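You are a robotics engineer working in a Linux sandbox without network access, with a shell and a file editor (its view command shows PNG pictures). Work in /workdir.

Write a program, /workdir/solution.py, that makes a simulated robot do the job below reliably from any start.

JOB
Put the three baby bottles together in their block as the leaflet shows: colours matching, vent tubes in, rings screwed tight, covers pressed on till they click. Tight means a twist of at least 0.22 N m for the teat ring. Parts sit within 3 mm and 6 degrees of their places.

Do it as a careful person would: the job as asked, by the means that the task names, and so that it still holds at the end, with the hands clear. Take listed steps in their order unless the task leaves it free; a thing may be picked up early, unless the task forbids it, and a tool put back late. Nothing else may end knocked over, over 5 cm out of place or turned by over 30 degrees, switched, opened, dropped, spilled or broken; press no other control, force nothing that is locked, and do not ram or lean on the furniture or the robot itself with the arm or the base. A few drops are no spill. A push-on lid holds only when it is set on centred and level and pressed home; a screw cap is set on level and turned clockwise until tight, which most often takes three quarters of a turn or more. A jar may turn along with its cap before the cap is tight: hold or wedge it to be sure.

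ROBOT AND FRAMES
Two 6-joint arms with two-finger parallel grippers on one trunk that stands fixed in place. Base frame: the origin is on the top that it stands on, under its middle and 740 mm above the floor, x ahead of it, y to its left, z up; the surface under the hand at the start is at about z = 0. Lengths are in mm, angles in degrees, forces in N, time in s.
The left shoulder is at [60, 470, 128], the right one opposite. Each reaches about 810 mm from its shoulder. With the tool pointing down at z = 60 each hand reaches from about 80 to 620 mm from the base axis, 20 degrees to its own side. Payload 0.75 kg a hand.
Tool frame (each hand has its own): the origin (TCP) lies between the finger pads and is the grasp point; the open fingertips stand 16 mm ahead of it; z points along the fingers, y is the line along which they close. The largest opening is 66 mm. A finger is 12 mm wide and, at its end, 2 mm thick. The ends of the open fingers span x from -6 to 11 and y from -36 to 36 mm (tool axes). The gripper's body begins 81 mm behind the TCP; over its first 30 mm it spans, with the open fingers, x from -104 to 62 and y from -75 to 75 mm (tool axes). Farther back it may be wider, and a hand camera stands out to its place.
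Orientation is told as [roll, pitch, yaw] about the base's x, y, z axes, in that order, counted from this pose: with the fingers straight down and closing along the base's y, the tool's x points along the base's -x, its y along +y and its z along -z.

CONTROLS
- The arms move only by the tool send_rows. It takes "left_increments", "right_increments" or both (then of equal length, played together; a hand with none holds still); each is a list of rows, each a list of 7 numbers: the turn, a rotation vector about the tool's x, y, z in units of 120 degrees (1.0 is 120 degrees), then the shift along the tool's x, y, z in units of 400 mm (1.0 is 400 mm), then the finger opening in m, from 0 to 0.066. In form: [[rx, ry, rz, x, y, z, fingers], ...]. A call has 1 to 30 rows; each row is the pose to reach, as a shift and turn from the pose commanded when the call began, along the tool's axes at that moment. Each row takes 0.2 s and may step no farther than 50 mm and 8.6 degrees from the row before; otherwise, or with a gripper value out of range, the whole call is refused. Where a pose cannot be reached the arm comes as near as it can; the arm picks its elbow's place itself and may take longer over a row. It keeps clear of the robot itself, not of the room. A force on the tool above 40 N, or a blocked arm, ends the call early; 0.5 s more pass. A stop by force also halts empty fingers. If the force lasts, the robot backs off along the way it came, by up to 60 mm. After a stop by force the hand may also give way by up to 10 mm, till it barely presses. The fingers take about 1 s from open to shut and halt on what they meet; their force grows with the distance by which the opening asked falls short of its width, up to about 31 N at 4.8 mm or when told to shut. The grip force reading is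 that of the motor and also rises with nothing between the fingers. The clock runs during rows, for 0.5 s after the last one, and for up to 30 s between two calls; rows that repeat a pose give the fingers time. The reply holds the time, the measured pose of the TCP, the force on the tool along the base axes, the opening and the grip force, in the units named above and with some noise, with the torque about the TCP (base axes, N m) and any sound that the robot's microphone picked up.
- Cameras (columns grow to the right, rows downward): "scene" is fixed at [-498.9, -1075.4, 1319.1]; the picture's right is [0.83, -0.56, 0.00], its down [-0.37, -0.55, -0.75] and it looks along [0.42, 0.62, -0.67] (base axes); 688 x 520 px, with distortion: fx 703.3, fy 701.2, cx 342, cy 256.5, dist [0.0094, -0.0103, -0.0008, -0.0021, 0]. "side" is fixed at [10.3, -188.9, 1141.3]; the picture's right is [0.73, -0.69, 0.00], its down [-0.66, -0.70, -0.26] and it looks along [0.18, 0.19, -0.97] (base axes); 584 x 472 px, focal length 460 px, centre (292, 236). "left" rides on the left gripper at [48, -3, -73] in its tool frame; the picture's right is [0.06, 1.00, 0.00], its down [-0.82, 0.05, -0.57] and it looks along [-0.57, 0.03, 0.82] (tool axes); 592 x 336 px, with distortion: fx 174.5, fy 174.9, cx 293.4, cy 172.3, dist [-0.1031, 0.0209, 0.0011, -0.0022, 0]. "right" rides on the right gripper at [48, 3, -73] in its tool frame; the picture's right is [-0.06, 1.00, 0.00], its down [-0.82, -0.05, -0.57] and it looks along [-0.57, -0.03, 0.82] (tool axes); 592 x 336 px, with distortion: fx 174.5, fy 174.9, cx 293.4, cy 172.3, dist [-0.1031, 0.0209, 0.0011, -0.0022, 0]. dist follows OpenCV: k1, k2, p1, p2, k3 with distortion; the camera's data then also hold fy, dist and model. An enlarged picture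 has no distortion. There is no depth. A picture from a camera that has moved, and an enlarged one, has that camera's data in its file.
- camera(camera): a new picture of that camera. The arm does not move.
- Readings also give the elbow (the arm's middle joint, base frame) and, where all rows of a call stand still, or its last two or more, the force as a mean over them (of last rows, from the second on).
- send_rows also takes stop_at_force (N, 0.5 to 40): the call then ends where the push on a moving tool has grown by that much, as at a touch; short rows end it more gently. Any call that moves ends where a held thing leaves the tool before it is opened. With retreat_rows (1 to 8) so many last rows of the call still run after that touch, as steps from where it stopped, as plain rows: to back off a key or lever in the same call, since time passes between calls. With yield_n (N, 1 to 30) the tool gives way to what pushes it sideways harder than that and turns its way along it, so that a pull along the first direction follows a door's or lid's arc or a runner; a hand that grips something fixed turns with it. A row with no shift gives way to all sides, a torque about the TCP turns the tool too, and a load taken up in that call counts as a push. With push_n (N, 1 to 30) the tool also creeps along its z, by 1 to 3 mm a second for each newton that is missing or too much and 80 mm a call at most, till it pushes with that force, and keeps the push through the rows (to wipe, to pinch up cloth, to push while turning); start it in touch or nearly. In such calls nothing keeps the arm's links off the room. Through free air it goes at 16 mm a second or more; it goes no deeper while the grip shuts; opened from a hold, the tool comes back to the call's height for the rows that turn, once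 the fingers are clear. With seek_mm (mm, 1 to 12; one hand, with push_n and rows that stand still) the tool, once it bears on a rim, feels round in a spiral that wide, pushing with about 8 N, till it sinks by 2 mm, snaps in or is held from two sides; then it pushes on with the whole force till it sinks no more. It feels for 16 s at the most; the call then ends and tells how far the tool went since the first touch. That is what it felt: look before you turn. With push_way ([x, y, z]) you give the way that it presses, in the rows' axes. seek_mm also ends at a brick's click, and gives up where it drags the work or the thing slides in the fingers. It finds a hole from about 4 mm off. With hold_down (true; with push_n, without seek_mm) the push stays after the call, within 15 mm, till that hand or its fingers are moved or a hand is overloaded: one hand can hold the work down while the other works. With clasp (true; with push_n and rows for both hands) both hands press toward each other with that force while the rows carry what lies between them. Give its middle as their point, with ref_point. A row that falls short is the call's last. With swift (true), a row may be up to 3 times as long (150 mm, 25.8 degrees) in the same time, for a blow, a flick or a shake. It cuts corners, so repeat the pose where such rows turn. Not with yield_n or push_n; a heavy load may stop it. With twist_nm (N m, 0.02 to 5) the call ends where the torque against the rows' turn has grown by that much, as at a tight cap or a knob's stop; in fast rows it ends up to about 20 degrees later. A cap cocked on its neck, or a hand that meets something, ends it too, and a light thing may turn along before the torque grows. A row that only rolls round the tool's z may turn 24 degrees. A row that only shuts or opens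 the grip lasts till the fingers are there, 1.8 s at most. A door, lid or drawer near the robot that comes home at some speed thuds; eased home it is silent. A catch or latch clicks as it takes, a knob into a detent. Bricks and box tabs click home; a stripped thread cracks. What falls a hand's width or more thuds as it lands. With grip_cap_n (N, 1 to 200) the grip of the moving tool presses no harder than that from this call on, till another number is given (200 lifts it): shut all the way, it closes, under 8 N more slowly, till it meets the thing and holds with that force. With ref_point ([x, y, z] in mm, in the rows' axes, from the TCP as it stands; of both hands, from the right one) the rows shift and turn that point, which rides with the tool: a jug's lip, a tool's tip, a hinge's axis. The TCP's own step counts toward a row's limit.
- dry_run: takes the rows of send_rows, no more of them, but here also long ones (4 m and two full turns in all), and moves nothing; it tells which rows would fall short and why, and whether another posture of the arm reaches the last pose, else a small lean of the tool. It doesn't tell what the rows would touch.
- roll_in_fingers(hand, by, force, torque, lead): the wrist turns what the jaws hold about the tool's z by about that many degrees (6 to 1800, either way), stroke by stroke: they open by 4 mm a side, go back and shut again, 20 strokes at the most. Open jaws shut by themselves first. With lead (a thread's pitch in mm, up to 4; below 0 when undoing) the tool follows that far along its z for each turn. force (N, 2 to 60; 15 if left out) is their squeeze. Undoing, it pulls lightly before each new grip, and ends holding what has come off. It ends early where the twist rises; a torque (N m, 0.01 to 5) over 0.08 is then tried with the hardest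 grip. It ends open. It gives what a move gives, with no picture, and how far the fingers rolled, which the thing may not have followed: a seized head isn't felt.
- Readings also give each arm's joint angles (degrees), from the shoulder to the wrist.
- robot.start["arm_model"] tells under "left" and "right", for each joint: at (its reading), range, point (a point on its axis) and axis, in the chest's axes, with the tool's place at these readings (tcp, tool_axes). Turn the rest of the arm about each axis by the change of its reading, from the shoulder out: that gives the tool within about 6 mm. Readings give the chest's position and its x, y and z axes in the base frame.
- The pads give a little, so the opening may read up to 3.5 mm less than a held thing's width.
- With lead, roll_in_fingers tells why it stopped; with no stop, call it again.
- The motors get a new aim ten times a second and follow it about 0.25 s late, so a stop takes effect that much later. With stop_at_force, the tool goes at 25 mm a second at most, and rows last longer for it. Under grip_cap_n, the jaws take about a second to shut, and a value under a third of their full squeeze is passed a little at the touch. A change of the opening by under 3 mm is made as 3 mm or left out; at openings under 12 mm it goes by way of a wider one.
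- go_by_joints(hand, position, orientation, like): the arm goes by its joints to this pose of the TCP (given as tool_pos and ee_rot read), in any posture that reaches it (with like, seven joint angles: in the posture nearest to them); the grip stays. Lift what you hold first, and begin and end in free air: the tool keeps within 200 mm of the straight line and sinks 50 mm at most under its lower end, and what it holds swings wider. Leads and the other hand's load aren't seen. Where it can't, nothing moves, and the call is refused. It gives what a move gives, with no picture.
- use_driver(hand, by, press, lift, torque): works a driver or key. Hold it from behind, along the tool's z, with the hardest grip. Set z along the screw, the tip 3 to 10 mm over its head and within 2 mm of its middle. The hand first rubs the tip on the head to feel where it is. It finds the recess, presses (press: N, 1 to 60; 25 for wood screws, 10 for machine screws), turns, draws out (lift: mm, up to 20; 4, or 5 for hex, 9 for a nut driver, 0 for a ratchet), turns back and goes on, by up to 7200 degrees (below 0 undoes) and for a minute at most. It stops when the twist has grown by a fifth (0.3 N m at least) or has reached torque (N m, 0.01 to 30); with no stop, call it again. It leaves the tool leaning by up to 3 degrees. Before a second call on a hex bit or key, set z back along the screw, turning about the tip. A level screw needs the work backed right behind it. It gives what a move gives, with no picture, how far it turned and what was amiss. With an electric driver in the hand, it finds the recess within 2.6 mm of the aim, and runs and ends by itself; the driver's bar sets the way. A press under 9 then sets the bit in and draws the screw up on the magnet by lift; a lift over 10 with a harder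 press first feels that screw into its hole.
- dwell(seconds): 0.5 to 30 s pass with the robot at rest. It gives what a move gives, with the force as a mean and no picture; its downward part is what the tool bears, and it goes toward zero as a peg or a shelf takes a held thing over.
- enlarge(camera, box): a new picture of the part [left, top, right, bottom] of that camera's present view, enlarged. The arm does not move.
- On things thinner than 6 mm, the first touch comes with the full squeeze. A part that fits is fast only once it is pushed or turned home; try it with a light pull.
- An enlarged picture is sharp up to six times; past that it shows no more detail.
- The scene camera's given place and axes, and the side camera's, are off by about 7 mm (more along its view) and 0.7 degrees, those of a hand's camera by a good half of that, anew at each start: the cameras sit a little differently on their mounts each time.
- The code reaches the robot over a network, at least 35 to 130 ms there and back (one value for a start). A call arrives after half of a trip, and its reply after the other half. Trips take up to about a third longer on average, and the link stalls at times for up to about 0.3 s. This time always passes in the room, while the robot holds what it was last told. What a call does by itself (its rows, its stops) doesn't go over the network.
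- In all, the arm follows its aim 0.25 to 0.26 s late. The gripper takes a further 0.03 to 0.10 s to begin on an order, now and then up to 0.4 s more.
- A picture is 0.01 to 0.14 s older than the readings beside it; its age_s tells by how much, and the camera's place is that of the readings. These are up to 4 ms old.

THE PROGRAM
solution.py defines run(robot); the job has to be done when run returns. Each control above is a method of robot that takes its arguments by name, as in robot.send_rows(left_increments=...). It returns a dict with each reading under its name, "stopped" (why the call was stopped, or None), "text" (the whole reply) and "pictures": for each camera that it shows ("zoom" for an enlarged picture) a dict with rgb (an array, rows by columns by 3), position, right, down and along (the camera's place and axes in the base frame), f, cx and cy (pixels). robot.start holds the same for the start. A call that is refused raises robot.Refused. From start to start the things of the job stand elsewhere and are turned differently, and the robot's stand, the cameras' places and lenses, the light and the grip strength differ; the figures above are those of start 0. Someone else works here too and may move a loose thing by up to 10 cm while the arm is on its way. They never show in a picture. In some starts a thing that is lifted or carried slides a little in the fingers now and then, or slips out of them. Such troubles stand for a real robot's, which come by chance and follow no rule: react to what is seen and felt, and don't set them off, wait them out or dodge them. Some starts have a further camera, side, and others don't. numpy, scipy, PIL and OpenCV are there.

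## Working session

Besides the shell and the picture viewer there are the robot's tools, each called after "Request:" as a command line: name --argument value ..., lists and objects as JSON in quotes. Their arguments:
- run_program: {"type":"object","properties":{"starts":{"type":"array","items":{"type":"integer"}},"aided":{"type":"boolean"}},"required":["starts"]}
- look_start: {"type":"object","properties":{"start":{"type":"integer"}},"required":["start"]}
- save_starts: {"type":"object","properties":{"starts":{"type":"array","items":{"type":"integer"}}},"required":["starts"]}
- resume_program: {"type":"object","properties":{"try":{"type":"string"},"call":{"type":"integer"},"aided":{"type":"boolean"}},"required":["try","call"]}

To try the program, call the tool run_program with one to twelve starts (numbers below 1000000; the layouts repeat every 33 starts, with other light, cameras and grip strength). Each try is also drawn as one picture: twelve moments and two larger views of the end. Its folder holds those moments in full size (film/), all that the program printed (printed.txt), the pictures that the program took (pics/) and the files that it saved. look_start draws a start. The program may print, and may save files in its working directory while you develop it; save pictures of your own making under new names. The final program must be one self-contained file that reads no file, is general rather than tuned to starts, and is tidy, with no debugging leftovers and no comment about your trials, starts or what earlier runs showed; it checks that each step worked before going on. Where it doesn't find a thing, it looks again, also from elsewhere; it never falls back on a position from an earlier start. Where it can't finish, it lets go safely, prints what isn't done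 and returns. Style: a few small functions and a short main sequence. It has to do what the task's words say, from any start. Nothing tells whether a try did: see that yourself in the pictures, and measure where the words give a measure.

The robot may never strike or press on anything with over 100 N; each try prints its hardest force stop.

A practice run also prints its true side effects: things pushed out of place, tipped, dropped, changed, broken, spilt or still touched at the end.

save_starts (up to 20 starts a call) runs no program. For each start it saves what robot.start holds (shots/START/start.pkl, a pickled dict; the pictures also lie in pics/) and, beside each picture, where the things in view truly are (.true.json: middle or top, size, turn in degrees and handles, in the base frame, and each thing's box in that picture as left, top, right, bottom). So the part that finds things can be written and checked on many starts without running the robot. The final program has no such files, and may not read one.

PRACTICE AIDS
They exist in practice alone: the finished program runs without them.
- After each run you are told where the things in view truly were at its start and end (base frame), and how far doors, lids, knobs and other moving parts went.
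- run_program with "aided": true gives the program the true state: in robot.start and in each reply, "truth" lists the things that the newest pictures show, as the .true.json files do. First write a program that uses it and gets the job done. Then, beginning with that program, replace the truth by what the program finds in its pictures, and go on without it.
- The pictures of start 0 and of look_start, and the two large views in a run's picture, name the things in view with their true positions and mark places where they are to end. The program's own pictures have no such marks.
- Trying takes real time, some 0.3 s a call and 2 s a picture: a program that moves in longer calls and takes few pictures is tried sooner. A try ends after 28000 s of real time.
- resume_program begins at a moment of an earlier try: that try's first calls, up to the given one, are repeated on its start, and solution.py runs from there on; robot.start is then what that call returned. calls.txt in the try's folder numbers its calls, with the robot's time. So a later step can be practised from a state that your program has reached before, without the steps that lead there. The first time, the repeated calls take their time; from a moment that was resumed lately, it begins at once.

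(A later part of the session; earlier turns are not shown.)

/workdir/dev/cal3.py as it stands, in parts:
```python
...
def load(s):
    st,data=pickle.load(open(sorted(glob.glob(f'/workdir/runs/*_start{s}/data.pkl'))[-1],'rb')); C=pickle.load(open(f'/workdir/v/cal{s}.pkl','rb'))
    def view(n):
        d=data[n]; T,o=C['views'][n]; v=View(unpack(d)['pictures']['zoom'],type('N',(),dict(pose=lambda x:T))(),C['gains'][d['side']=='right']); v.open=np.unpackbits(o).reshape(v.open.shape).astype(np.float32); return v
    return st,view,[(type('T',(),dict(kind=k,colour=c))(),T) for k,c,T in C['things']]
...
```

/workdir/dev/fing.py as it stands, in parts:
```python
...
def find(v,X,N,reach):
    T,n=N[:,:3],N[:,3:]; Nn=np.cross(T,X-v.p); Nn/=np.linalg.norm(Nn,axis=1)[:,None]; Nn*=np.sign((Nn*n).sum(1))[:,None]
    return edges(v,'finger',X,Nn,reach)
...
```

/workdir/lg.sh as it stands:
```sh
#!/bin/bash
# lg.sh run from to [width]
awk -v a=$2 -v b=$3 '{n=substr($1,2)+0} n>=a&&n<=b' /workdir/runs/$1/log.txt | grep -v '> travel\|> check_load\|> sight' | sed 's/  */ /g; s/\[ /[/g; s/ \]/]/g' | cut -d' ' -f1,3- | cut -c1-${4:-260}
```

```bash
cd /workdir && cat dev/t27.py; python3 - <<'E'
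import pickle,numpy as np
s,rec,ev=pickle.load(open('runs/024_start0/rec.pkl','rb'))
for n in (374,376,378,380,394,396,409,411):
    nm,k,r=rec[n-1]; print(n,nm,r['left_joint angles'],r['left_tool_pos'],r['left_ee_rot'],r['left_elbow'])
print(rec[377][2]['text'])
print(s['arm_model']['left'])
E
grep -rl "dry_run" dev/*.py runs/*/calls.txt | head
```

```text
from rp import *
np.set_printoptions(precision=2)
def chain(run):
    R=Fake(run); S=Scene(R); out=[]; C={a.side:inv(a.origin)@a.read for a in S.arms}; A={a.side:a for a in S.arms}
    for n,(nm,k,r) in enumerate(R.rec):
        if nm!='send_rows': continue
        side='left' if 'left_increments' in k else 'right'; a=A[side]; rows=np.array(k[side+'_increments']); q0=a.q.copy(); a.take(r)
        c0=joints_for(C[side]); cs=joints_for(np.array([C[side]@pose(x[3:6]*400,x[:3]*120) for x in rows])); C[side]=C[side]@pose(rows[-1,3:6]*400,rows[-1,:3]*120)
        if r['stopped']: C[side]=inv(a.origin)@a.read
        out.append(dict(n=n+1,side=side,rows=len(rows),q0=q0,q=a.q.copy(),c0=c0,c=cs[-1],cs=cs,F=np.array(r[side+'_wrist_force']),gap=a.gap,clock=r['clock'],stopped=r['stopped']))
    return out
if __name__=='__main__':
    for o in chain(sys.argv[1]):
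        if int(sys.argv[2])<=o['n']<=int(sys.argv[3]): print(o['n'],o['side'][0],o['rows'],'q',o['q'].round(0),'lag',o['q']-o['c'],'dc',o['c']-o['c0'],o['F'],'%.1f'%o['clock'])
374 send_rows [-51.9, -7.4, 0.0, 139.9, 21.7, 80.5, 27.0] [205.1, 537.1, 73.2] [0.6, 38.1, 89.2] [73.1, 485.8, 433.0]
376 send_rows [-49.7, -5.8, 0.0, 145.0, 23.8, 73.6, 26.3] [202.5, 518.9, 48.2] [0.8, 38.0, 89.9] [79.0, 492.0, 433.0]
378 send_rows [-49.5, -5.7, 0.0, 145.3, 24.0, 73.1, 26.3] [202.4, 517.3, 46.6] [0.8, 38.0, 90.0] [79.0, 492.0, 432.1]
380 send_rows [-49.5, -5.7, 0.0, 145.4, 24.0, 73.1, 26.3] [202.3, 517.1, 46.5] [0.9, 38.0, 90.0] [79.0, 492.0, 432.1]
394 send_rows [-51.5, 3.4, 0.0, 144.4, 26.8, 74.3, 20.5] [203.0, 510.8, 32.6] [1.3, 46.5, 89.9] [108.1, 531.1, 423.9]
396 send_rows [-51.4, 3.4, 0.0, 144.4, 26.8, 74.2, 20.5] [203.0, 510.5, 32.5] [1.3, 46.5, 89.9] [108.1, 531.1, 423.9]
409 send_rows [-58.8, 0.0, 0.0, 142.9, 24.7, 79.4, 21.4] [192.6, 530.6, 51.5] [1.2, 46.6, 94.8] [91.0, 520.8, 428.0]
411 send_rows [-58.8, 0.0, 0.0, 142.9, 24.7, 79.4, 21.4] [192.5, 530.5, 51.4] [1.3, 46.6, 94.8] [91.0, 520.8, 428.0]
clock: 741.9
left_tool_pos: [202.4, 517.3, 46.6]
left_ee_rot: [0.8, 38.0, 90.0]
left_wrist_force: [-0.1, 2.5, 2.6]
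left_torque: [-0.07, 0.12, -0.06]
left_finger_gap: 28.6
left_grasp_force: 0.0
left_joint angles: [-49.5, -5.7, 0.0, 145.3, 24.0, 73.1, 26.3]
left_elbow: [79.0, 492.0, 432.1]
left hand out of reach, approached as far as the arm can: row 1 (row 1: the arm would meet the robot's body; short by 12.0 mm and 0.0 degrees)
right_tool_pos: [265.2, -472.5, 319.9]
right_ee_rot: [-1.0, 1.0, 2.7]
right_wrist_force: [0.3, 0.2, 0.3]
right_torque: [-0.01, -0.01, -0.01]
right_finger_gap: 65.9
right_grasp_force: 0.0
right_joint angles: [0.2, -25.6, 0.0, 97.0, -1.1, 109.6, -2.9]
right_elbow: [-16.1, -470.1, 424.1]
left joints allow a turn about the tool's z of: [0.0, -30.0]
chest position: [0.2, 0.1, 128.1]
chest axes: [[1.0, 0.0, 0.0], [0.0, 1.0, 0.0], [0.0, 0.0, 1.0]]
{'at': [36.57, -6.78, 0.0, 77.37, -0.01, 110.51, 36.42], 'range': [[-175.0, 175.0], [-104.0, 70.0], [0.0, 0.0], [2.0, 178.0], [-175.0, 175.0], [-105.0, 126.0], [-175.0, 175.0]], 'point': [[60.0, 470.0, -48.0], [60.0, 470.0, 0.0], [60.0, 470.0, 0.0], [79.1, 455.9, 305.0], [230.6, 343.5, 371.4], [306.3, 287.3, 404.6], [304.7, 288.5, 299.9]], 'axis': [[0.0, 0.0, -1.0], [0.5958, 0.8031, 0.0], [0.0, 0.0, 0.0], [0.5958, 0.8031, 0.0], [-0.7575, 0.5619, -0.3323], [0.5957, 0.8032, 0.0002], [0.0153, -0.0116, 0.9998]], 'slides': [False, False, False, False, False, False, False], 'tcp': [303.3, 289.6, 204.9], 'tool_axes': [[-0.9999, 0.0016, 0.0145], [0.0018, 0.9999, 0.0116], [-0.0145, 0.0116, -0.9998]]}
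runs/004_start4/calls.txt
```

```bash
cd /workdir && ./lg.sh 024_start3 120 215 230
```

```text
#120 . l8 p[202.4 -152.7 128.] F[-1 6 -1] Tz0.08 gap36.0 
#120 LOWER bottleO [-0. 1. 7.7]
#121 . l9 p[201.9 -152.1 143.2] F[-1 7 -3] Tz-0.04 gap36.0 
#122 . l8 p[202.9 -153.8 145.6] F[0 -2 -1] Tz0.00 gap36.0 
#123 look l block 0.90 v0.3 s0.4 [208.8 -161.5 -0.3] e[7 2 0] t0/0; bottleO 0.66 v0.9 s2.0 [55.4 0.1 101.2] ax[-30.3 0.2] e[6 2 0] t1/3
#124 . l8 p[200.9 -153.7 156.3] F[-2 8 -2] Tz0.01 gap36.0 
#125 . l8 p[201.9 -154.3 148.5] F[-1 7 -2] Tz0.06 gap36.0 
#126 . l8 p[202.2 -154.2 148.4] F[-1 10 -2] Tz0.05 gap36.0 
#126 home [-0.2 -0.1 -2.3] -> [-1.5 0.2 0.6]
#127 . l8 p[204. -155.6 140.1] F[0 -3 5] Tz0.01 gap36.0 
#127 LOWER bottleO [1.4 -2.3 19.4]
#128 . l8 p[204.8 -155.5 145.4] F[-1 0 0] Tz0.06 gap36.0 
#129 . l8 p[204.7 -154.5 146.5] F[-2 7 -2] Tz-0.04 gap36.0 
#130 look l block 0.91 v0.2 s0.3 [208.8 -161.5 -0.3] e[7 2 0] t0/0; bottleO 0.69 v0.9 s0.1 [55.3 0.1 101.2] ax[-30.4 0.1] e[6 1 0] t0/1
#131 . l8 p[204.6 -154.1 144.5] F[-2 5 -2] Tz0.06 gap36.0 
#132 . l8 p[204.3 -154.2 145.4] F[-1 1 -3] Tz0.05 gap36.0 
#133 . l8 p[206.4 -154.6 145.9] F[1 -7 0] Tz0.06 gap36.0 
#133 home [-1.4 0.9 -1.8] -> [2.1 -0.8 -1.7]
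#134 . l8 p[205. -154.3 140.2] F[2 -13 1] Tz0.04 gap36.0 
#134 LOWER bottleO [-0. -0.9 19.6]
#135 . l8 p[204.5 -153.9 148.3] F[-1 0 -2] Tz0.04 gap36.0 
#136 . l8 p[204.9 -152.9 144.] F[2 -17 1] Tz0.06 gap36.0 
#136 !! TROUBLE the left arm has met something
#136 > recover 
#137 . l3 p[204.9 -153.4 144.5] F[2 -8 0] Tz0.08 gap36.0 
#138 . l9 p[205.8 -152.8 175.4] F[0 2 -2] Tz0.04 gap36.0 
#138 > fit_next bottle
#138 > install bottleO block
#138 > put left block [0. 0. 8.]t0 [206.6 -155.2 122.8]t32
#139 . l10 p[202.4 -154.3 173.7] F[0 1 -1] Tz0.05 gap36.0 
#140 look l block 0.88 v0.2 s0.6 [208.8 -161.4 -0.3] e[7 2 0] t0/0; bottleO 0.76 v0.8 s0.5 [55. 0.1 100.8] ax[-30.3 0.3] e[7 2 1] t0/2
#141 . l9 p[203. -154.3 148.4] F[1 -5 1] Tz0.02 gap36.0 
#142 look l block 0.90 v0.2 s0.4 [208.9 -161.4 -0.3] e[7 2 0] t0/0; bottleO 0.56 v0.8 s0.6 [54.7 0. 100.3] ax[-30.2 0.6] e[7 2 1] t1/1
#143 . l8 p[204. -152.8 148.2] F[1 -2 1] Tz0.07 gap36.0 
#144 . l8 p[204.2 -153.2 148.6] F[-2 12 -3] Tz-0.03 gap36.0 
#145 . l8 p[203.9 -153.6 145.4] F[-3 11 -3] Tz-0.04 gap36.0 
#145 home [-1.4 0.3 1.3] -> [1.4 0.6 -1.3]
#146 . l8 p[202.9 -155.6 140.8] F[1 -3 4] Tz-0.06 gap36.0 
#146 LOWER bottleO [0.3 -2.6 21.2]
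#147 . l8 p[202.9 -156.7 147.2] F[0 0 0] Tz-0.04 gap36.0 
#148 . l8 p[201.2 -153.6 144.4] F[0 -1 -1] Tz-0.02 gap36.0 
#149 look l block 0.86 v0.2 s0.4 [208.9 -161.4 -0.3] e[7 2 0] t0/0; bottleO 0.62 v0.9 s0.7 [54.8 0.1 101.1] ax[-30. 0.4] e[7 2 0] t0/1
#150 . l8 p[201.3 -154.3 148.7] F[0 4 -2] Tz0.00 gap36.0 
#151 . l8 p[201.2 -156. 148.5] F[1 -5 0] Tz0.03 gap36.0 
#152 . l8 p[203.4 -152.8 146.2] F[-2 11 -3] Tz-0.06 gap36.0 
#152 home [-3. 2. -3.5] -> [0.9 2.3 -1.4]
#153 . l8 p[204.3 -154.8 139.1] F[0 -1 1] Tz0.03 gap36.0 
#154 . l8 p[204.4 -154.6 134.1] F[-1 6 -1] Tz0.01 gap36.0 
#155 . l8 p[204.2 -154.4 129.5] F[-1 5 0] Tz-0.02 gap36.0 
#155 LOWER bottleO [1. -0.6 9.]
#156 . l9 p[205.6 -155. 146.5] F[2 -7 1] Tz0.06 gap36.0 
#157 . l8 p[205.5 -153.4 147.9] F[2 -4 1] Tz0.06 gap36.0 
#158 look l block 0.91 v0.2 s0.2 [208.9 -161.4 -0.3] e[7 2 0] t0/0; bottleO 0.62 v0.9 s0.4 [54.7 0.1 101.5] ax[-30. 0.3] e[7 2 0] t0/1
#159 . l8 p[206.2 -153.2 148.] F[-1 4 -2] Tz-0.02 gap36.0 
#160 . l8 p[205.2 -153.8 145.8] F[-2 3 -2] Tz0.01 gap36.0 
#161 . l8 p[205.7 -153.8 150.2] F[0 3 0] Tz0.01 gap36.0 
#161 home [-0.8 2.4 -0.4] -> [0.8 0.1 2.3]
#162 . l8 p[204.8 -154.4 139.8] F[1 0 0] Tz-0.04 gap36.0 
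#163 . l8 p[204.1 -155. 134.8] F[2 -5 3] Tz0.00 gap36.0 
#164 . l8 p[204.4 -154.1 127.9] F[-1 7 -2] Tz-0.03 gap36.0 
#165 . l8 p[203.5 -154.4 122.] F[-3 13 -2] Tz0.03 gap36.0 
#165 LOWER bottleO [-1.7 -1.3 1.2]
#165 > let_go left block
#166 . l3 p[203.3 -154.7 122.3] F[0 1 0] Tz0.03 gap36.0 
#167 . l1 p[203.4 -155.6 122.9] F[1 -4 1] Tz-0.01 gap52.0 
#168 . l11 p[196.4 -126.2 167.] F[4 -12 1] Tz-0.05 gap52.0 
#169 look l block 0.75 v0.3 s0.9 [208.9 -161.1 -0.3] e[7 2 0] t0/0; bottleO 0.60 v1.0 s1.1 [-1.3 1. 8.] ax[-0.2 -1.] e[7 1 0] t1/0
#169 === step 2 bottle real 570
#169 > fit_next bottle
#169 > install bottleG block
#169 > pick right bottleG [211.5 262.6 110.4]t60 [0. 0. 55.]
#169 > reach_for right bottleG [211.5 262.6 110.4]t60 58
#169 > park left
#170 . l30 p[263.8 470.4 319.5] F[-3 -1 -6] Tz0.06 gap52.0 
#171 . l6 p[264.2 470.2 319.9] F[2 0 4] Tz0.01 gap52.0 
#172 . r30 p[375.5 -3. 242.4] F[-2 -3 0] Tz-0.09 gap57.9 
#173 . r19 p[187.7 212.9 145.3] F[-2 -10 0] Tz0.00 gap57.9 
#174 look r bottleG 0.61 v1.0 s1.7 [214.2 269.6 -0.1] e[5 2 0] t0/0
#175 . r10 p[203.6 245.1 121.3] F[-1 2 1] Tz-0.04 gap57.9 
#176 look r bottleG 0.74 v0.9 s2.0 [214.1 269.7 0.] e[5 3 0] t0/0
#177 . r9 p[213.4 260.9 109.2] F[0 0 1] Tz-0.02 gap57.9 
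#178 . r8 p[211.8 261.4 107.9] F[-1 -9 0] Tz-0.01 gap57.9 
#178 home [-8.3 -17.2 11.3] -> [0.3 0.2 -1.1]
#179 . r1 p[212.6 262.8 112.8] F[0 6 3] Tz-0.06 gap35.0 {'grip_cap_n': 200} 
#180 . r11 p[215.1 262.4 154.4] F[1 14 -1] Tz0.01 gap35.0 
#180 !! TROUBLE the right arm has met something
#180 > recover 
#181 . r3 p[215.6 262. 153.9] F[-2 -15 -1] Tz-0.01 gap35.0 
#182 . r9 p[217.3 260.9 172.8] F[1 9 1] Tz-0.02 gap35.0 
#182 > fit_next bottle
#182 > install bottleG block
#182 > put right block [-95. 0. 8.]t0 [193.9 -252.3 121.8]t60
#183 . r30 p[199.2 -222. 266.9] F[1 7 0] Tz0.10 gap35.0 
#184 . r13 p[195.5 -251.2 184.8] F[0 1 0] Tz-0.08 gap35.0 
#185 look r bottleG 0.52 v0.8 s1.6 [95.3 -0.3 61.] ax[-50.6 -0.1] e[9 0 0] t2/1
#186 look r bottleG 0.61 v0.8 s2.1 [94.6 -0.4 61.4] ax[-50.2 0.1] e[9 0 0] t1/1
#186 !! TROUBLE a block is not where it was
#186 > recover 
#187 . r3 p[195.5 -251.3 184.7] F[0 0 1] Tz-0.04 gap35.0 
#188 . r9 p[194.7 -253.3 210.8] F[0 -1 -3] Tz0.06 gap35.0 
#188 > fit_next bottle
#188 > inspect [208.8 -161.2 0.] 45 270
#189 . r30 p[213.1 -234.1 247.8] F[-3 -3 -5] Tz-0.11 gap35.0 
#190 . r14 p[227.3 -223. 269.5] F[0 1 -1] Tz0.00 gap35.0 
#191 look r bottleG 0.52 v0.8 s0.7 [94.4 -0.3 61.2] ax[-50.1 0.1] e[6 3 0] t49/49
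#192 look r bottleG 0.92 v0.2 s0.8 [94.5 -0.4 61.] ax[-50.2 0.2] e[6 3 0] t49/49
#193 look r -bottleG 0.89 v0.2 s0.5 [94.5 -0.3 61.] ax[-50.2 0.2] e[6 3 0] t49/49
#193 > inspect [208.8 -161.2 0.] -45 270
#194 . r26 p[159. -187. 271.7] F[1 0 -3] Tz0.09 gap35.0 
#195 look r bottleG 0.75 v0.8 s1.0 [94.2 -0.4 61.2] ax[-50. 0.2] e[8 2 1] t49/49
#196 look r bottleG 0.86 v0.2 s0.9 [94.4 -0.4 60.8] ax[-50.1 0.2] e[8 2 1] t49/49
#197 look r -bottleG 0.90 v0.2 s0.5 [94.4 -0.4 60.8] ax[-50.1 0.2] e[8 2 1] t49/49
#197 > inspect [209. -161.2 0.] 115 270
#198 . r30 p[253.2 -165.4 270.] F[-6 -5 -5] Tz-0.08 gap35.0 
#199 . r10 p[263.7 -169.9 271.2] F[-5 -5 -4] Tz-0.04 gap35.0 
#200 look r bottleG 0.59 v0.8 s0.8 [94.4 -0.4 61.] ax[-50.1 0.2] e[5 2 0] t49/49
#201 look r bottleG 0.90 v0.2 s0.8 [94.5 -0.4 60.7] ax[-50.2 0.3] e[5 2 0] t49/49
#202 look r -bottleG 0.85 v0.2 s0.5 [94.5 -0.4 60.7] ax[-50.2 0.3] e[5 2 0] t49/49
#202 > inspect [208.9 -161.1 0.] 25 270
#203 . r26 p[211.1 -224.8 267.5] F[3 2 1] Tz0.06 gap34.9 
#204 look r bottleG 0.59 v0.7 s0.9 [94.3 -0.4 60.6] ax[-50.1 0.3] e[7 4 1] t49/49
#205 look r bottleG 0.86 v0.2 s1.4 [94.4 -0.4 60.3] ax[-50.1 0.3] e[7 4 0] t49/49
#206 look r -bottleG 0.89 v0.2 s0.7 [94.4 -0.4 60.3] ax[-50.1 0.3] e[7 4 0] t49/49
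#206 > inspect [209. -161. 0.] -25 270
#207 . r19 p[166.9 -205.7 270.5] F[1 1 1] Tz-0.02 gap34.9 
#208 look r bottleG 0.68 v0.7 s1.6 [94.3 -0.4 60.6] ax[-50.1 0.3] e[8 2 0] t49/49
#209 look r bottleG 0.85 v0.2 s1.3 [94.5 -0.4 60.4] ax[-50.2 0.3] e[8 2 0] t49/49
#210 look r bottleG 0.95 v0.2 s0.5 [94.5 -0.4 60.3] ax[-50.2 0.3] e[8 2 0] t49/49
#210 > inspect [208.9 -161.2 0.] -115 270
#211 . r26 p[174.7 -124.8 271.8] F[0 -3 -2] Tz0.03 gap34.9 
#212 look r bottleG 0.74 v0.8 s1.0 [95.2 -0.1 61.7] ax[-50.6 0.1] e[8 0 -2] t50/49
#213 look r bottleG 0.93 v0.2 s0.8 [95.7 -0.1 60.7] ax[-50.9 0.] e[8 1 -2] t51/49
#214 look r -bottleG 0.90 v0.2 s0.5 [95.7 -0.1 60.7] ax[-50.9 0.] e[8 1 -2] t51/49
#214 > inspect [208.9 -161. 0.] 185 270
#215 . r19 p[210.9 -166.5 269.6] F[1 4 2] Tz0.05 gap34.9 
```

```bash
cd /workdir && grep -l "seek_mm" runs/*/calls.txt runs/*/log.txt 2>/dev/null | head -20; grep -h "seek" runs/*/log.txt runs/*/printed.txt 2>/dev/null | cut -c1-420 | head -30; grep -h -A3 "dry" runs/004_start4/printed.txt | head -20 | cut -c1-400; cat dev/t28.py; tail -40 dev/live.py
```

```text
from rp import *
np.set_printoptions(precision=2)
for f in sorted(glob.glob('/workdir/runs/%s_start*/exp.pkl'%sys.argv[1])):
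    out=pickle.load(open(f,'rb')); G={}
    for nm,x,lag,F,st in out: G.setdefault((x,nm),[]).append(np.r_[lag,F]); st and print(st)
    for k,v in G.items():
        v=np.array(v); q=np.array([-50,0,100,0,80,0.]); P=carry(frames(q+v[:,:6])[6],[(0,0,114),(0,0,10)])
        print(f[14:25],int(k[0]),'%-4s'%k[1],'mean',v.mean(0)[:6],'sd',v.std(0)[:6],'F %.1f'%v[:,6].mean(),'base %.2f tip %.2f z %.2f'%(norm(P[:,0,:2].std(0)),norm(P[:,1,:2].std(0)),P[:,1,2].std()))
        f0=getattr(cls,m)
        def f(s,*a):
            code=lambda x:('T',D.scene.things.index(x)) if isinstance(x,Thing) else ('A',D.scene.arms.index(x)) if isinstance(x,Arm) else ('L',len(x)) if m=='look' and isinstance(x,list) and isinstance(x[0],Thing) else ('V',x)
            top=not D.inside; D.inside+=1
            if top and hasattr(D.scene,'things'): D.events.append((D.n,m,[('A',D.scene.arms.index(s))] if cls is Arm else [code(x) for x in a],flags() if m=='look' else None))
            try: return f0(s,*a)
            finally: D.inside-=1
        setattr(cls,m,f)
    Scene.fit,Scene.accept,Scene.look,Arm.home_in,G['insist'],Scene.__init__=fit,accept,look,trim,ins,init
    event(Arm,'take')
    for m in 'look lose doubt expect shake grasp release settle'.split(): event(Scene,m)
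TRACE='sight check_load reach_for pick put let_go install stroke screw click_on recover inspect Scene.park Scene.travel Scene.lose fit_next withdraw'.split()
real_run=run; SKIP=0; STOP=99; CAP=1000; RESUME=None
def run(robot):
    D.log=open('log.txt','w'); patch(); w=Wrap(robot)
    if RESUME:
        class U(pickle.Unpickler):
            def find_class(s,m,n): return globals()[n] if n in globals() and not m.startswith('numpy') else super().find_class(m,n)
        S=D.scene=U(open(RESUME,'rb')).load(); S.robot=w
        for a in S.arms: a.robot=w
        Scene.__new__=lambda c,*a:S; Scene.__init__=lambda *a:None
    try: real_run(w)
    except Exception: log(traceback.format_exc()); print(traceback.format_exc()[-500:])
    finally:
        pickle.dump((robot.start,D.rec,D.events),open('rec.pkl','wb'))
        print('calls %d clock %.0f real %.0f steps %d troubles %d'%(D.n,D.clock,time.time()-D.t0,D.step,len(D.troubles)),'; '.join(D.troubles)[:300])

def real_run(robot):
    S=Scene(robot); a=S.arms[0]; rng=np.random.default_rng(1); out=[]
    def dith(n,amp,end):
        return np.r_[np.linspace(1,end,n)*(-1.)**np.arange(n),0][:,None]*np.array(amp)
    P=dict(old=dith(7,np.array([.4,.9,-.8,.4,.5,.5])*7/8,1/7),a8=dith(8,[.6,1.8,-1.7,.6,.7,.7],.12),a8e=dith(8,[.6,1.8,-1.7,.6,.7,.7],.4),b8=dith(8,[.9,2.5,-2.4,.9,1,1],.25),a12=dith(12,[.6,1.8,-1.7,.6,.7,.7],.3),c6=dith(6,[.9,2.5,-2.4,.9,1,1],.3))
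    for T in (pose((160,145,260))@DOWN,pose((400,300,300))@spin(2,20)@DOWN):
      a.follow([a.joints(T)]); home=a.aim.copy(); H=frames(home)[6]
      for nm,pat in P.items():
        for k in range(10):
            d=np.array([0,0,(8,0,-8,0,0)[k%5]])+rng.normal(size=3)*1.2
            goal=joints_for(shifted(H,d)); st=a.send(list(goal+pat)); out.append((nm,T[0,3],a.q-goal,a.force,st))
    pickle.dump(out,open('exp.pkl','wb'))
```

```bash
cd /workdir && python3 - <<'E'
import pickle,glob,numpy as np
for f in sorted(glob.glob('runs/*/rec.pkl')):
    try: x=pickle.load(open(f,'rb'))
    except Exception as e: print(f,'ERR',e); continue
    rec=x[1]; L=[]
    for n,(nm,k,r) in enumerate(rec):
        for l in r.get('text','').split('\n'):
            if 'out of reach' in l or 'would' in l: L.append((n+1,l[:5],l[l.find('(row'):][:110]))
    if L: print(f,len(L),L[:2])
E
cat old021/30_arm.py | sed -n 1,200p
```

```text
runs/024_start0/rec.pkl 31 [(376, 'left ', "(row 3: the arm would meet the robot's body; short by 7.0 mm and 0.0 degrees)"), (378, 'left ', "(row 1: the arm would meet the robot's body; short by 12.0 mm and 0.0 degrees)")]


# ---------------------------------------------------------------- arms

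OPEN = 66
JOINT_SIGNS = dict(left=np.array([-1, 1, 1, -1, 1, -1]), right=np.ones(6))
SAG = np.array([0, -.6, -.65, 0, -1.3, 0])
FRICTION = np.array([.23, .5, .5, .15, .15, .3])
GIVE = np.array([1.33, .216, .23, .73, 1.54, 5.5])
WOBBLE = np.array([.5, .5, .5, .12, .12, .12])


class Trouble(Exception):
    """A step did not work."""


def euler_pose(position, angles):
    roll, pitch, yaw = angles
    return pose(position) @ spin(2, yaw) @ spin(1, pitch) @ spin(0, roll) @ DOWN


class Arm:
    """One arm: its readings, the estimate of where its tool and camera truly are, and its motions."""

    def __init__(self, robot, belief, side):
        self.robot, self.belief, self.side = robot, belief, side
        self.origin = pose(np.add(robot.start['arm_model'][side]['point'][1], robot.start['chest position']))
        self.shoulder = Node(belief, None, self.origin, [4, 3, 3, .3, .3, 0])
        self.linkage = Linkage(belief, self.shoulder)
        self.tool = Node(belief, self.linkage, np.eye(4), WOBBLE)
        self.q = None
        self.take(robot.start)
        self.mount = inv(self.read) @ camera_pose(robot.start['pictures'][side])
        self.camera = Node(belief, self.tool, self.mount, [3, 3, 4.5, .35, .35, .45])
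        self.fingers = Thing(belief, 'fingers', None, self.tool, [.15, .15, .15, .05, .05, .05])
        self.gains = white_balance(robot.start['pictures'][side]['rgb'])
        self.opening, self.held, self.width, self.parked, self.heard = OPEN, None, 0, False, ''
        self.rest()

    def take(self, reply):
        """Takes in the readings of a reply."""
        side = self.side
        self.gap = reply[side + '_finger_gap']
        q = np.delete(reply[side + '_joint angles'], 2) * JOINT_SIGNS[side]
        if self.q is not None:
            keep = np.exp(-norm(q - self.q) / 40)
            self.belief.forget(self.tool.slot, WOBBLE, keep)
            self.tool.local = nudged(np.eye(4), keep * step_between(np.eye(4), self.tool.local))
        read = euler_pose(reply[side + '_tool_pos'], reply[side + '_ee_rot'])
        finer = joints_for(inv(self.origin) @ read)
        self.q = finer if np.abs(finer - q).max() < .5 else q
        self.stand_at(read)

    def stand_at(self, read):
        self.read = read
        self.linkage.read(self.q, inv(self.origin) @ read)

    def joints(self, T):
        """The joint readings at which the tool truly has these poses."""
        q = joints_for(inv(self.shoulder.local) @ T @ inv(self.tool.local))
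        return q - self.linkage.error(self.linkage.load)

    def send(self, aims, **options):
        """Runs through these commanded joint angles, one row each. Tells why the arm stopped early, if it did."""
        for first in range(0, len(aims), 30):
            part = np.array(aims[first:first + 30])
            steps = inv(frames(self.aim)[6]) @ frames(part)[6]
            rows = [[*rotvec(T) / 120, *T[:3, 3] / 400, self.opening / 1000] for T in steps]
            reply = self.robot.send_rows(**{self.side + '_increments': np.array(rows).tolist()}, **options)
            self.aim = part[-1]
            self.take(reply)
            self.heard += ' '.join(line for line in reply['text'].split('\n') if line.startswith('heard'))
            if reply['stopped']:
                self.rest()
                return reply['stopped']

    def rest(self):
        """Takes the commanded pose to be the one that holds the arm where it is."""
        self.aim = self.q + SAG * gravity_load(self.q)

    def follow(self, path, stride=40):
        """Moves through these joint readings, aiming past each by the joints' sag and friction."""
        if not np.isfinite(path).all():
            raise Trouble('a pose is out of reach')
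        aims, last = [self.aim], self.q
        lag = self.aim - self.q - SAG * gravity_load(self.q)
        for q in path:
            way = np.sign(q - last)
            lag += ramp(np.abs(q - last), .02, .3) * (way * np.clip(way * lag, .7 * FRICTION, 2 * FRICTION + .3) - lag)
            goal, last = q + SAG * gravity_load(q) + lag, q
            swing = frames(np.linspace(aims[-1], goal, 9))[6]
            pace = max(norm(step_between(a, b).reshape(2, 3) / [[stride], [7.5]]).max()
                       for a, b in zip(swing, swing[1:]))
            aims += list(np.linspace(aims[-1], goal, int(8 * pace) + 2)[1:])
        stopped = self.send(aims[1:])
        if stopped:
            raise Trouble('the %s arm stopped: %s' % (self.side, stopped))

    def straight(self, T, stride=20):
        """Moves the tool along a straight line to this true pose."""
        now = self.tool.pose()
        step = step_between(now, T)
        count = int(max(norm(step[:3]) / (.8 * stride), norm(step[3:]) / 5)) + 1
        line = np.array([nudged(now, step * (i + 1) / count) for i in range(count)])
        self.follow(self.joints(line), stride)

    def miss(self, point, goal):
        """The way from a point of the tool frame to its goal."""
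        return goal - carry(self.tool.pose(), point)

    def trim(self, point, goal, way):
        """Brings a point of the tool onto the line through the goal, by the two wrist joints that stick least."""
        across = np.eye(3) - np.outer(way, way)
        for _ in range(3):
            if norm(across @ self.miss(point, goal)) < .6:
                break
            points, axes = joint_axes(self.q)
            sweep = across @ np.cross(axes, carry(frames(self.q)[6], point) - points)[3:5].T * DEG
            turn = np.linalg.solve(sweep.T @ sweep + .2 * np.eye(2), sweep.T @ self.miss(point, goal))
            self.follow([self.q + np.r_[0, 0, 0, np.clip(turn, -3, 3), 0]])

    def bring(self, point, goal):
        """Shifts the tool, without a turn, till a point of it is at the goal."""
        self.straight(shifted(self.tool.pose(), self.miss(point, goal)), 12)

    def press(self, force, path=None, **options):
        """Presses down with this force, where the arm stands or all along a path of joint angles."""
        def aim(q):
            points, axes = joint_axes(q)
            torques = (np.cross(frames(q)[6][:3, 3] - points, -force / 1000 * UP) * axes).sum(1)
            return q + SAG * gravity_load(q) + GIVE * torques

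        aims = np.linspace(self.aim, aim(self.q), 4)[1:] if path is None else [aim(q) for q in path]
        return self.send(aims, **options)

    def open_to(self, opening):
        self.opening = opening
        for _ in range(4):
            self.send([self.aim])
            if abs(self.gap - opening) < 3:
                break

    def shut(self, squeeze):
        self.opening = 0
        self.send([self.aim], grip_cap_n=squeeze)
```

```bash
cd /workdir && ls runs; grep -il "seek\|push_n" runs/*/calls.txt runs/*/*.txt dev/*.py 2>/dev/null | sort -u | head -20; head -5 runs/004_start4/calls.txt | cut -c1-200; grep -i "dry" runs/004_start4/calls.txt | head -3 | cut -c1-300; grep -n -i "short\|reach" runs/004_start4/printed.txt | head -8 | cut -c1-500; sed -n '/^def lower/,/^def let_go/p' old021/60_skills.py
```

```text
003_start4
004_start4
005_start23
005_start4
005_start5
006_start4
007_start23
008_start23
008_start26
009_start2
010_start2
011_start2
012_start2
013_start2
014_start2
015_start2
016_start2
017_start2
018_start0
018_start1
018_start10
018_start2
018_start3
018_start4
018_start5
018_start6
018_start7
018_start8
018_start9
019_start0
019_start2
019_start3
020_start0
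020_start2
021_start0
021_start2
021_start3
021_start4
021_start5
021_start6
022_start0
022_start6
023_start0
024_start0
024_start3
024_start5
025_start0
025_start5
1 0.8 s send_rows
2 3.4 s send_rows
3 4.3 s send_rows
4 5.1 s send_rows
5 5.8 s send_rows
41 32.4 s dry_run
83:0.4226112365722656 left hand would fall short: row 1 (row 1: the arm is stretched; short by 281.0 mm and 0.0 degrees; no clear posture reaches the last pose from here) dict_keys(['stopped', 'text', 'left hand would fall short', 'truth', 'pictures'])
```

```bash
cd /workdir && export OMP_NUM_THREADS=1; cd dev && python3 t28.py 025
```

```text
025_start0/ 160 old  mean [ 0.3   0.85  0.59 -0.17  0.07  0.37] sd [0.11 0.17 0.22 0.05 0.13 0.12] F 4.0 base 1.88 tip 1.62 z 0.50
025_start0/ 160 a8   mean [ 0.19  0.88  0.57 -0.2   0.03  0.3 ] sd [0.1  0.09 0.17 0.07 0.1  0.11] F 2.6 base 1.07 tip 0.94 z 0.53
025_start0/ 160 a8e  mean [ 0.25  0.86  0.6  -0.19  0.    0.27] sd [0.09 0.09 0.11 0.05 0.17 0.15] F 2.6 base 0.98 tip 0.78 z 0.49
025_start0/ 160 b8   mean [ 0.29  0.92  0.51 -0.29  0.05  0.22] sd [0.07 0.15 0.18 0.07 0.12 0.09] F 2.7 base 1.13 tip 0.99 z 0.52
025_start0/ 160 a12  mean [ 0.2   0.87  0.54 -0.23  0.06  0.24] sd [0.1  0.06 0.12 0.05 0.09 0.08] F 2.3 base 0.88 tip 0.78 z 0.50
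025_start0/ 160 c6   mean [ 0.26  0.81  0.66 -0.26 -0.04  0.2 ] sd [0.08 0.09 0.12 0.1  0.08 0.13] F 3.2 base 1.09 tip 0.86 z 0.61
025_start0/ 400 old  mean [ 0.12  0.99  0.6  -0.04  0.02  0.06] sd [0.13 0.24 0.24 0.07 0.08 0.12] F 3.8 base 1.69 tip 1.35 z 1.80
025_start0/ 400 a8   mean [ 0.09  1.1   0.58 -0.05 -0.01  0.16] sd [0.07 0.11 0.19 0.09 0.13 0.11] F 3.3 base 0.84 tip 0.71 z 0.68
025_start0/ 400 a8e  mean [ 0.07  0.97  0.71 -0.1  -0.07  0.01] sd [0.08 0.14 0.15 0.09 0.11 0.09] F 3.6 base 1.00 tip 0.92 z 0.46
025_start0/ 400 b8   mean [ 0.09  1.06  0.58 -0.08  0.07  0.02] sd [0.08 0.07 0.14 0.05 0.09 0.17] F 2.9 base 1.17 tip 0.92 z 0.58
025_start0/ 400 a12  mean [ 0.08  1.09  0.61 -0.02  0.02 -0.03] sd [0.1  0.09 0.14 0.09 0.12 0.08] F 2.8 base 1.04 tip 0.92 z 0.50
025_start0/ 400 c6   mean [ 0.14  1.02  0.67 -0.07 -0.04 -0.01] sd [0.09 0.11 0.16 0.09 0.16 0.11] F 3.6 base 1.01 tip 0.86 z 0.65
025_start5/ 160 old  mean [ 0.15  0.88  0.64 -0.14  0.06  0.15] sd [0.13 0.18 0.22 0.07 0.14 0.13] F 3.8 base 1.73 tip 1.50 z 0.94
025_start5/ 160 a8   mean [ 0.19  0.85  0.59 -0.11  0.11  0.16] sd [0.1  0.11 0.14 0.1  0.11 0.05] F 2.1 base 1.05 tip 0.92 z 0.16
025_start5/ 160 a8e  mean [ 0.14  0.83  0.7  -0.19 -0.06  0.18] sd [0.08 0.07 0.07 0.05 0.08 0.09] F 2.6 base 0.76 tip 0.67 z 0.28
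025_start5/ 160 b8   mean [ 0.23  0.87  0.63 -0.25  0.01  0.16] sd [0.05 0.09 0.13 0.07 0.1  0.08] F 2.6 base 0.80 tip 0.68 z 0.28
025_start5/ 160 a12  mean [ 0.17  0.85  0.62 -0.22  0.01  0.12] sd [0.08 0.08 0.11 0.05 0.09 0.06] F 2.9 base 1.03 tip 0.87 z 0.13
025_start5/ 160 c6   mean [ 0.21  0.81  0.69 -0.2  -0.07  0.11] sd [0.08 0.09 0.09 0.08 0.12 0.09] F 2.7 base 0.88 tip 0.74 z 0.18
025_start5/ 400 old  mean [ 0.02  1.    0.57  0.08  0.03 -0.07] sd [0.15 0.25 0.26 0.08 0.13 0.12] F 3.9 base 1.40 tip 1.31 z 1.52
025_start5/ 400 a8   mean [ 0.1   1.04  0.64 -0.    0.05  0.05] sd [0.06 0.08 0.15 0.07 0.08 0.05] F 4.4 base 1.20 tip 0.95 z 0.42
025_start5/ 400 a8e  mean [ 0.07  0.93  0.74  0.03 -0.02 -0.01] sd [0.1  0.07 0.13 0.09 0.12 0.11] F 3.2 base 1.30 tip 1.07 z 0.48
025_start5/ 400 b8   mean [ 0.08  1.01  0.6  -0.02 -0.   -0.06] sd [0.05 0.07 0.14 0.09 0.08 0.08] F 4.1 base 1.07 tip 0.84 z 0.36
025_start5/ 400 a12  mean [ 0.1   0.94  0.72  0.04 -0.08  0.01] sd [0.08 0.07 0.17 0.09 0.09 0.08] F 3.0 base 1.26 tip 1.00 z 0.63
025_start5/ 400 c6   mean [ 0.06  0.97  0.67 -0.02 -0.07 -0.06] sd [0.08 0.04 0.1  0.07 0.07 0.1 ] F 2.8 base 0.83 tip 0.67 z 0.59
```

```bash
cd /workdir && grep -il "first touch\|spiral\|felt" -r runs --include=*.txt | head; ls runs/010_start2 runs/013_start2 | head -40; grep -ho "{'[a-z_]*'" runs/*/log.txt runs/*/printed.txt | sort | uniq -c; grep -l "seek" -r dev old021 src 2>/dev/null
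```

```text
runs/010_start2:
calls.txt
film
film.png
pics
printed.txt
solution.py

runs/013_start2:
calls.txt
ck_g.pkl
film
film.png
o_159_re.png
pics
printed.txt
solution.py
    125 {'grip_cap_n'
     16 {'name'
     10 {'position'
     48 {'twist_nm'
```

```bash
cd /workdir && ./lg.sh 024_start5 127 215 200
```

```text
#127 look l bottleP 0.85 v1.0 s0.3 [91.9 -1.3 9.3] ax[0.7 0.2] e[-4 -1 1] t1/0
#127 === step 1 bottle real 445
#127 > fit_next bottle
#127 > install bottleG block
#127 > pick left bottleG [297.9 438.3 111.9]t0 [0. 0. 55.]
#127 > reach_for left bottleG [297.9 438.3 111.9]t0 58
#128 . l20 p[303.9 436.5 172.6] F[4 -1 2] Tz0.06 gap58.3 
#129 look l bottleG 0.96 v1.0 s0.2 [295.1 438.6 0.] e[-4 1 0] t0/0
#130 . l10 p[301.3 439.4 134.7] F[1 -1 2] Tz0.01 gap58.3 
#131 look l bottleG 0.90 v1.0 s0.7 [295.3 438.6 0.1] e[-4 1 0] t0/0
#132 . l9 p[301.4 438.6 108.9] F[3 0 1] Tz-0.02 gap58.3 
#132 home [-0.3 1.6 24.] -> [-0.2 0.8 -1.6]
#133 . l1 p[302.3 437.5 111.9] F[-4 1 8] Tz0.00 gap35.7 {'grip_cap_n': 200} 
#134 . l11 p[300.3 437.4 162.7] F[0 1 -4] Tz-0.03 gap34.9 
#135 look l bottleG 0.88 v0.7 s0.7 [3.3 0. 113.4] ax[-0.4 0.1] e[-4 0 1] t1/1
#135 > put left block [-95. 0. 8.]t0 [269.7 -6.4 121.]t1
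#136 . l30 p[272.1 -9.6 173.2] F[3 -7 2] Tz0.01 gap34.9 
#137 . l3 p[272.5 -9.1 171.5] F[0 1 -1] Tz0.00 gap34.9 
#138 look l bottleG 0.74 v0.7 s0.3 [3.1 0. 113.4] ax[-0.4 0.1] e[-5 0 -1] t1/1
#139 . l9 p[271.2 -10.4 147.3] F[0 -3 1] Tz0.05 gap34.9 
#140 look l bottleG 0.73 v0.7 s0.3 [3. 0.1 113.4] ax[-0.4 0.1] e[-5 1 0] t0/1
#141 . l8 p[272. -8.8 146.5] F[2 -7 1] Tz0.02 gap34.9 
#142 . l8 p[272.7 -8.3 146.5] F[1 -1 -1] Tz-0.04 gap34.9 
#143 . l8 p[273.8 -7.7 146.7] F[1 -3 0] Tz0.06 gap34.9 
#143 home [-2.5 -0.7 0.2] -> [1.4 1.7 -0.4]
#144 . l8 p[272.7 -8.9 137.6] F[0 2 -2] Tz-0.01 gap34.9 
#145 . l8 p[273.2 -8.3 131.6] F[-3 4 -3] Tz0.00 gap34.9 
#146 . l8 p[273.3 -9.8 126.4] F[0 0 -2] Tz-0.01 gap34.9 
#147 . l8 p[273.3 -8.9 120.7] F[-2 3 -2] Tz0.01 gap34.8 
#147 LOWER bottleG [0.5 -0.9 0.6]
#147 > let_go left block
#148 . l3 p[273.5 -9.6 120.7] F[-1 2 -1] Tz0.04 gap34.8 
#149 . l1 p[273.3 -8.4 121.3] F[-3 6 -2] Tz0.05 gap50.9 
#150 . l11 p[272.8 -9.2 184.5] F[3 -9 4] Tz0.03 gap50.9 
#151 look l bottleG 0.83 v1.0 s0.4 [-96.8 -0.9 8.1] ax[0.9 -0.] e[-5 -1 0] t1/0
#151 === step 2 bottle real 536
#151 > fit_next bottle
#151 > install bottleO block
#151 > pick left bottleO [209.7 315.1 112.]t0 [0. 0. 55.]
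#151 > reach_for left bottleO [209.7 315.1 112.]t0 58
#152 . l22 p[212.5 313.6 172.7] F[3 -3 2] Tz-0.07 gap57.8 
#153 look l bottleO 0.84 v1.0 s0.2 [208. 317.2 0.1] e[-5 0 0] t0/0
#154 . l10 p[212.7 313.3 132.] F[-1 -1 -1] Tz0.09 gap57.8 
#155 look l bottleO 0.92 v1.0 s0.7 [207.9 317.1 0.1] e[-5 0 0] t0/0
#156 . l9 p[213.7 313.8 111.3] F[1 -2 1] Tz0.09 gap57.8 
#156 home [-0.7 0.6 21.7] -> [0.7 0. 0.9]
#157 . l1 p[214.2 313.5 112.9] F[-3 0 7] Tz0.06 gap35.4 {'grip_cap_n': 200} 
#158 . l11 p[213.1 315.4 164.2] F[1 0 -1] Tz-0.01 gap35.4 
#159 look l bottleO 0.88 v0.7 s0.8 [3.7 0. 114.3] ax[-1. 0.1] e[-5 0 1] t1/1
#159 > put left block [0. 0. 8.]t0 [268.6 88.7 122.]t1
#160 . l24 p[273.3 85.8 171.1] F[3 -6 2] Tz-0.06 gap35.2 
#161 look l block 0.90 v0.2 s0.3 [268.7 90.5 -0.2] e[-5 0 0] t0/0; bottleO 0.88 v0.7 s0.3 [3.7 0. 114.2] ax[-1. 0.1] e[-5 0 0] t0/1
#162 . l9 p[272.2 87.3 151.4] F[1 -2 1] Tz-0.08 gap35.2 
#163 look l block 0.88 v0.2 s0.4 [268.6 90.5 -0.3] e[-5 1 0] t0/0; bottleO 0.90 v0.7 s0.3 [3.6 0. 114.2] ax[-0.9 0.1] e[-5 0 0] t1/1
#164 . l8 p[269.1 87.4 147.6] F[-1 2 0] Tz-0.04 gap35.2 
#165 . l8 p[270. 86. 147.6] F[-1 0 0] Tz0.03 gap35.2 
#166 . l8 p[270.5 87.5 147.] F[-1 1 -1] Tz0.02 gap35.2 
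#166 home [0.7 0.3 3.8] -> [-0.8 0.7 -0.7]
#167 . l8 p[272. 86.4 139.1] F[2 -2 2] Tz-0.03 gap35.2 
#168 . l8 p[272.1 86.3 133.3] F[1 -3 0] Tz0.02 gap35.2 
#169 . l8 p[271.9 86.4 126.7] F[0 -1 2] Tz0.01 gap35.2 
#170 . l8 p[272. 85.9 121.3] F[0 -1 5] Tz0.04 gap35.2 
#170 LOWER bottleO [0.8 -2.4 0.4]
#170 > let_go left block
#171 . l3 p[272.2 86.3 121.3] F[-3 4 0] Tz-0.09 gap35.2 
#172 . l1 p[272.5 86.4 121.5] F[1 -1 1] Tz-0.02 gap51.3 
#173 . l11 p[271.5 88.2 175.9] F[-1 0 -2] Tz0.08 gap51.3 
#174 look l block 0.86 v0.3 s0.5 [268.8 90.7 -0.3] e[-5 1 0] t0/0; bottleO 0.88 v1.0 s0.9 [-0.6 -0.6 8.4] ax[0.6 -0.1] e[-5 0 0] t0/0
#174 === step 3 tube real 616
#174 > fit_next tube
#174 > install tube0 bottleO
#174 > pick left tube0 [395.1 189.6 92.1]t10 [0. 0. 55.]
#174 > reach_for left tube0 [395.1 189.6 92.1]t10 27
#175 . l15 p[407.2 182.5 156.5] F[-6 5 -2] Tz-0.05 gap27.3 
#176 look l tube0 0.99 v1.0 s0.6 [391.6 192.4 0.4] e[-4 0 0] t0/0
#177 . l10 p[403.5 184.9 113.7] F[2 -2 2] Tz-0.07 gap27.3 
#178 look l tube0 0.99 v0.9 s0.4 [391.6 192.5 0.4] e[-4 0 0] t0/0
#179 . l9 p[398. 189.3 90.9] F[0 0 1] Tz0.08 gap27.3 
#179 home [4.8 -2.7 22.4] -> [-0.3 0.8 -0.3]
#180 . l1 p[398.1 189.4 90.8] F[1 0 2] Tz-0.06 gap12.4 {'grip_cap_n': 18} 
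#181 . l11 p[396.6 190. 137.4] F[2 -1 -3] Tz-0.05 gap12.4 
#182 look l tube0 0.95 v0.4 s0.5 [-13. 0. 90.3] ax[9.9 0.1] e[-4 1 1] t2/1
#182 > put left bottleO [0. 0. 41.5]t0 [270.2 88.2 140.4]t10
#183 . l19 p[271. 85.3 229.9] F[-1 -1 -2] Tz-0.04 gap12.4 
#184 look l block 0.85 v0.4 s0.3 [268.8 91.1 -0.3] e[-5 1 0] t0/0; bottleO 0.87 v0.5 s0.4 [0.1 -0.7 8.] ax[-0. -0.] e[-5 0 0] t0/0; tube0 0.98 v0.4 s0.3 [-13. 0. 90.2] ax[9.9 0.1] e[-5 0 1] t0/1
#185 . l13 p[271.9 84.9 150.6] F[2 -6 3] Tz0.02 gap12.4 
#186 look l block 0.85 v0.3 s0.7 [268.8 91. -0.3] e[-5 1 0] t0/0; bottleO 0.87 v0.3 s0.3 [0.2 -0.8 8.] ax[-0. -0.] e[-5 0 0] t0/0; tube0 0.92 v0.4 s0.3 [-12.9 0. 90.2] ax[9.8 0.] e[-5 0 1] t1/1
#187 . l8 p[273.4 88. 146.9] F[-1 1 1] Tz0.03 gap12.4 
#188 . l8 p[273.2 87.3 145.1] F[-2 4 0] Tz0.00 gap12.4 
#189 . l8 p[273.5 86.4 144.7] F[-3 4 -1] Tz0.03 gap12.4 
#189 home [-1.7 -1.2 5.] -> [0.2 -0.2 -0.9]
#190 . l8 p[274.6 84.1 140.1] F[4 -6 8] Tz0.00 gap12.4 
#190 LOWER tube0 [1.5 -2.9 1.4]
#190 > let_go left bottleO
#191 . l3 p[274.6 84.2 140.2] F[-1 1 2] Tz-0.02 gap12.4 
#192 . l1 p[275. 84. 140.2] F[0 2 1] Tz0.00 gap28.5 
#193 . l11 p[279.1 76.6 200.3] F[-4 7 -2] Tz0.02 gap28.5 
#194 look l block 0.84 v0.4 s0.4 [268.8 91. -0.3] e[-5 1 0] t0/0; bottleO 0.79 v0.5 s0.7 [0.2 -0.8 8.] ax[-0. -0.] e[-5 0 0] t0/0; tube0 0.97 v1.0 s0.8 [-3.1 -1.6 43.1] ax[1.8 0.9] e[-5 0 0] t2/0
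#194 === step 4 tube real 683
#194 > fit_next tube
#194 > install tube2 bottleG
#194 > pick left tube2 [500.3 416. 92.7]t10 [0. 0. 55.]
#194 > reach_for left tube2 [500.3 416. 92.7]t10 27
#195 . l24 p[497.3 413.5 149.3] F[8 -1 1] Tz0.01 gap28.5 
#196 look l tube2 0.88 v1.0 s0.3 [500.1 417.2 -0.2] e[-3 1 -1] t0/0
#197 . l10 p[498.4 416.8 118.9] F[-2 -1 0] Tz0.05 gap28.5 
#198 look l tube2 0.83 v1.0 s0.4 [500.1 417.3 -0.3] e[-3 1 -1] t0/0
#199 . l9 p[505.7 418.2 93.6] F[4 -1 2] Tz0.00 gap28.5 
#200 . l8 p[501.4 417.4 91.1] F[-2 1 1] Tz-0.07 gap28.5 
#201 . l8 p[503.3 415.9 91.5] F[0 0 -1] Tz0.03 gap28.5 
#201 home [-5.5 0.9 25.9] -> [-0.6 -0.4 -1.5]
#202 . l1 p[503.1 415.8 91.6] F[-2 0 0] Tz-0.03 gap12.4 {'grip_cap_n': 18} 
#203 . l11 p[502.4 415.2 141.6] F[1 1 -3] Tz0.00 gap12.4 
#204 look l tube2 0.78 v0.6 s0.5 [15.4 -0. 89.6] ax[-9.3 0.1] e[-4 1 0] t0/1
#204 > put left bottleG [0. 0. 41.5]t0 [269.6 -5.2 139.9]t9
#205 . l30 p[271.3 -6.3 234.2] F[-2 7 -3] Tz-0.02 gap12.4 
#206 . l1 p[271.2 -6.1 234.2] F[-5 10 -6] Tz0.05 gap12.4 
#207 look l bottleG 0.71 v0.9 s0.4 [-95.3 -0.2 8.] ax[0. -0.] e[-5 1 -1] t0/0; tube2 0.69 v0.6 s0.9 [15.6 -0. 89.7] ax[-9.9 0.1] e[-5 0 -1] t1/1
#208 . l13 p[270.7 -9. 142.1] F[2 -3 0] Tz0.04 gap12.4 
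#209 look l bottleG 0.53 v0.5 s0.4 [-95.3 -0.3 8.] ax[0. -0.] e[-5 1 -1] t0/0; tube2 0.90 v0.3 s1.1 [15.9 0. 89.5] ax[-9.8 0.3] e[-5 1 -1] t0/0
#210 . l8 p[270.5 -5.8 143.6] F[-2 3 -4] Tz-0.10 gap12.4 
#211 . l8 p[274.3 -7.5 146.4] F[2 -5 0] Tz-0.05 gap12.4 
#212 . l8 p[272.9 -6.4 147.2] F[2 -3 -1] Tz0.04 gap12.4 
#212 home [-2.5 -0.7 -4.2] -> [0.6 0.4 0.7]
#213 . l8 p[273.8 -7. 141.1] F[4 -7 2] Tz-0.06 gap12.4 
#213 LOWER tube2 [1.7 -0.4 1.6]
#213 > let_go left bottleG
#214 . l3 p[273.6 -6.1 140.9] F[1 -2 -2] Tz0.00 gap12.4 
#215 . l1 p[273.4 -7.1 141.3] F[0 -4 -1] Tz0.02 gap28.3 
```

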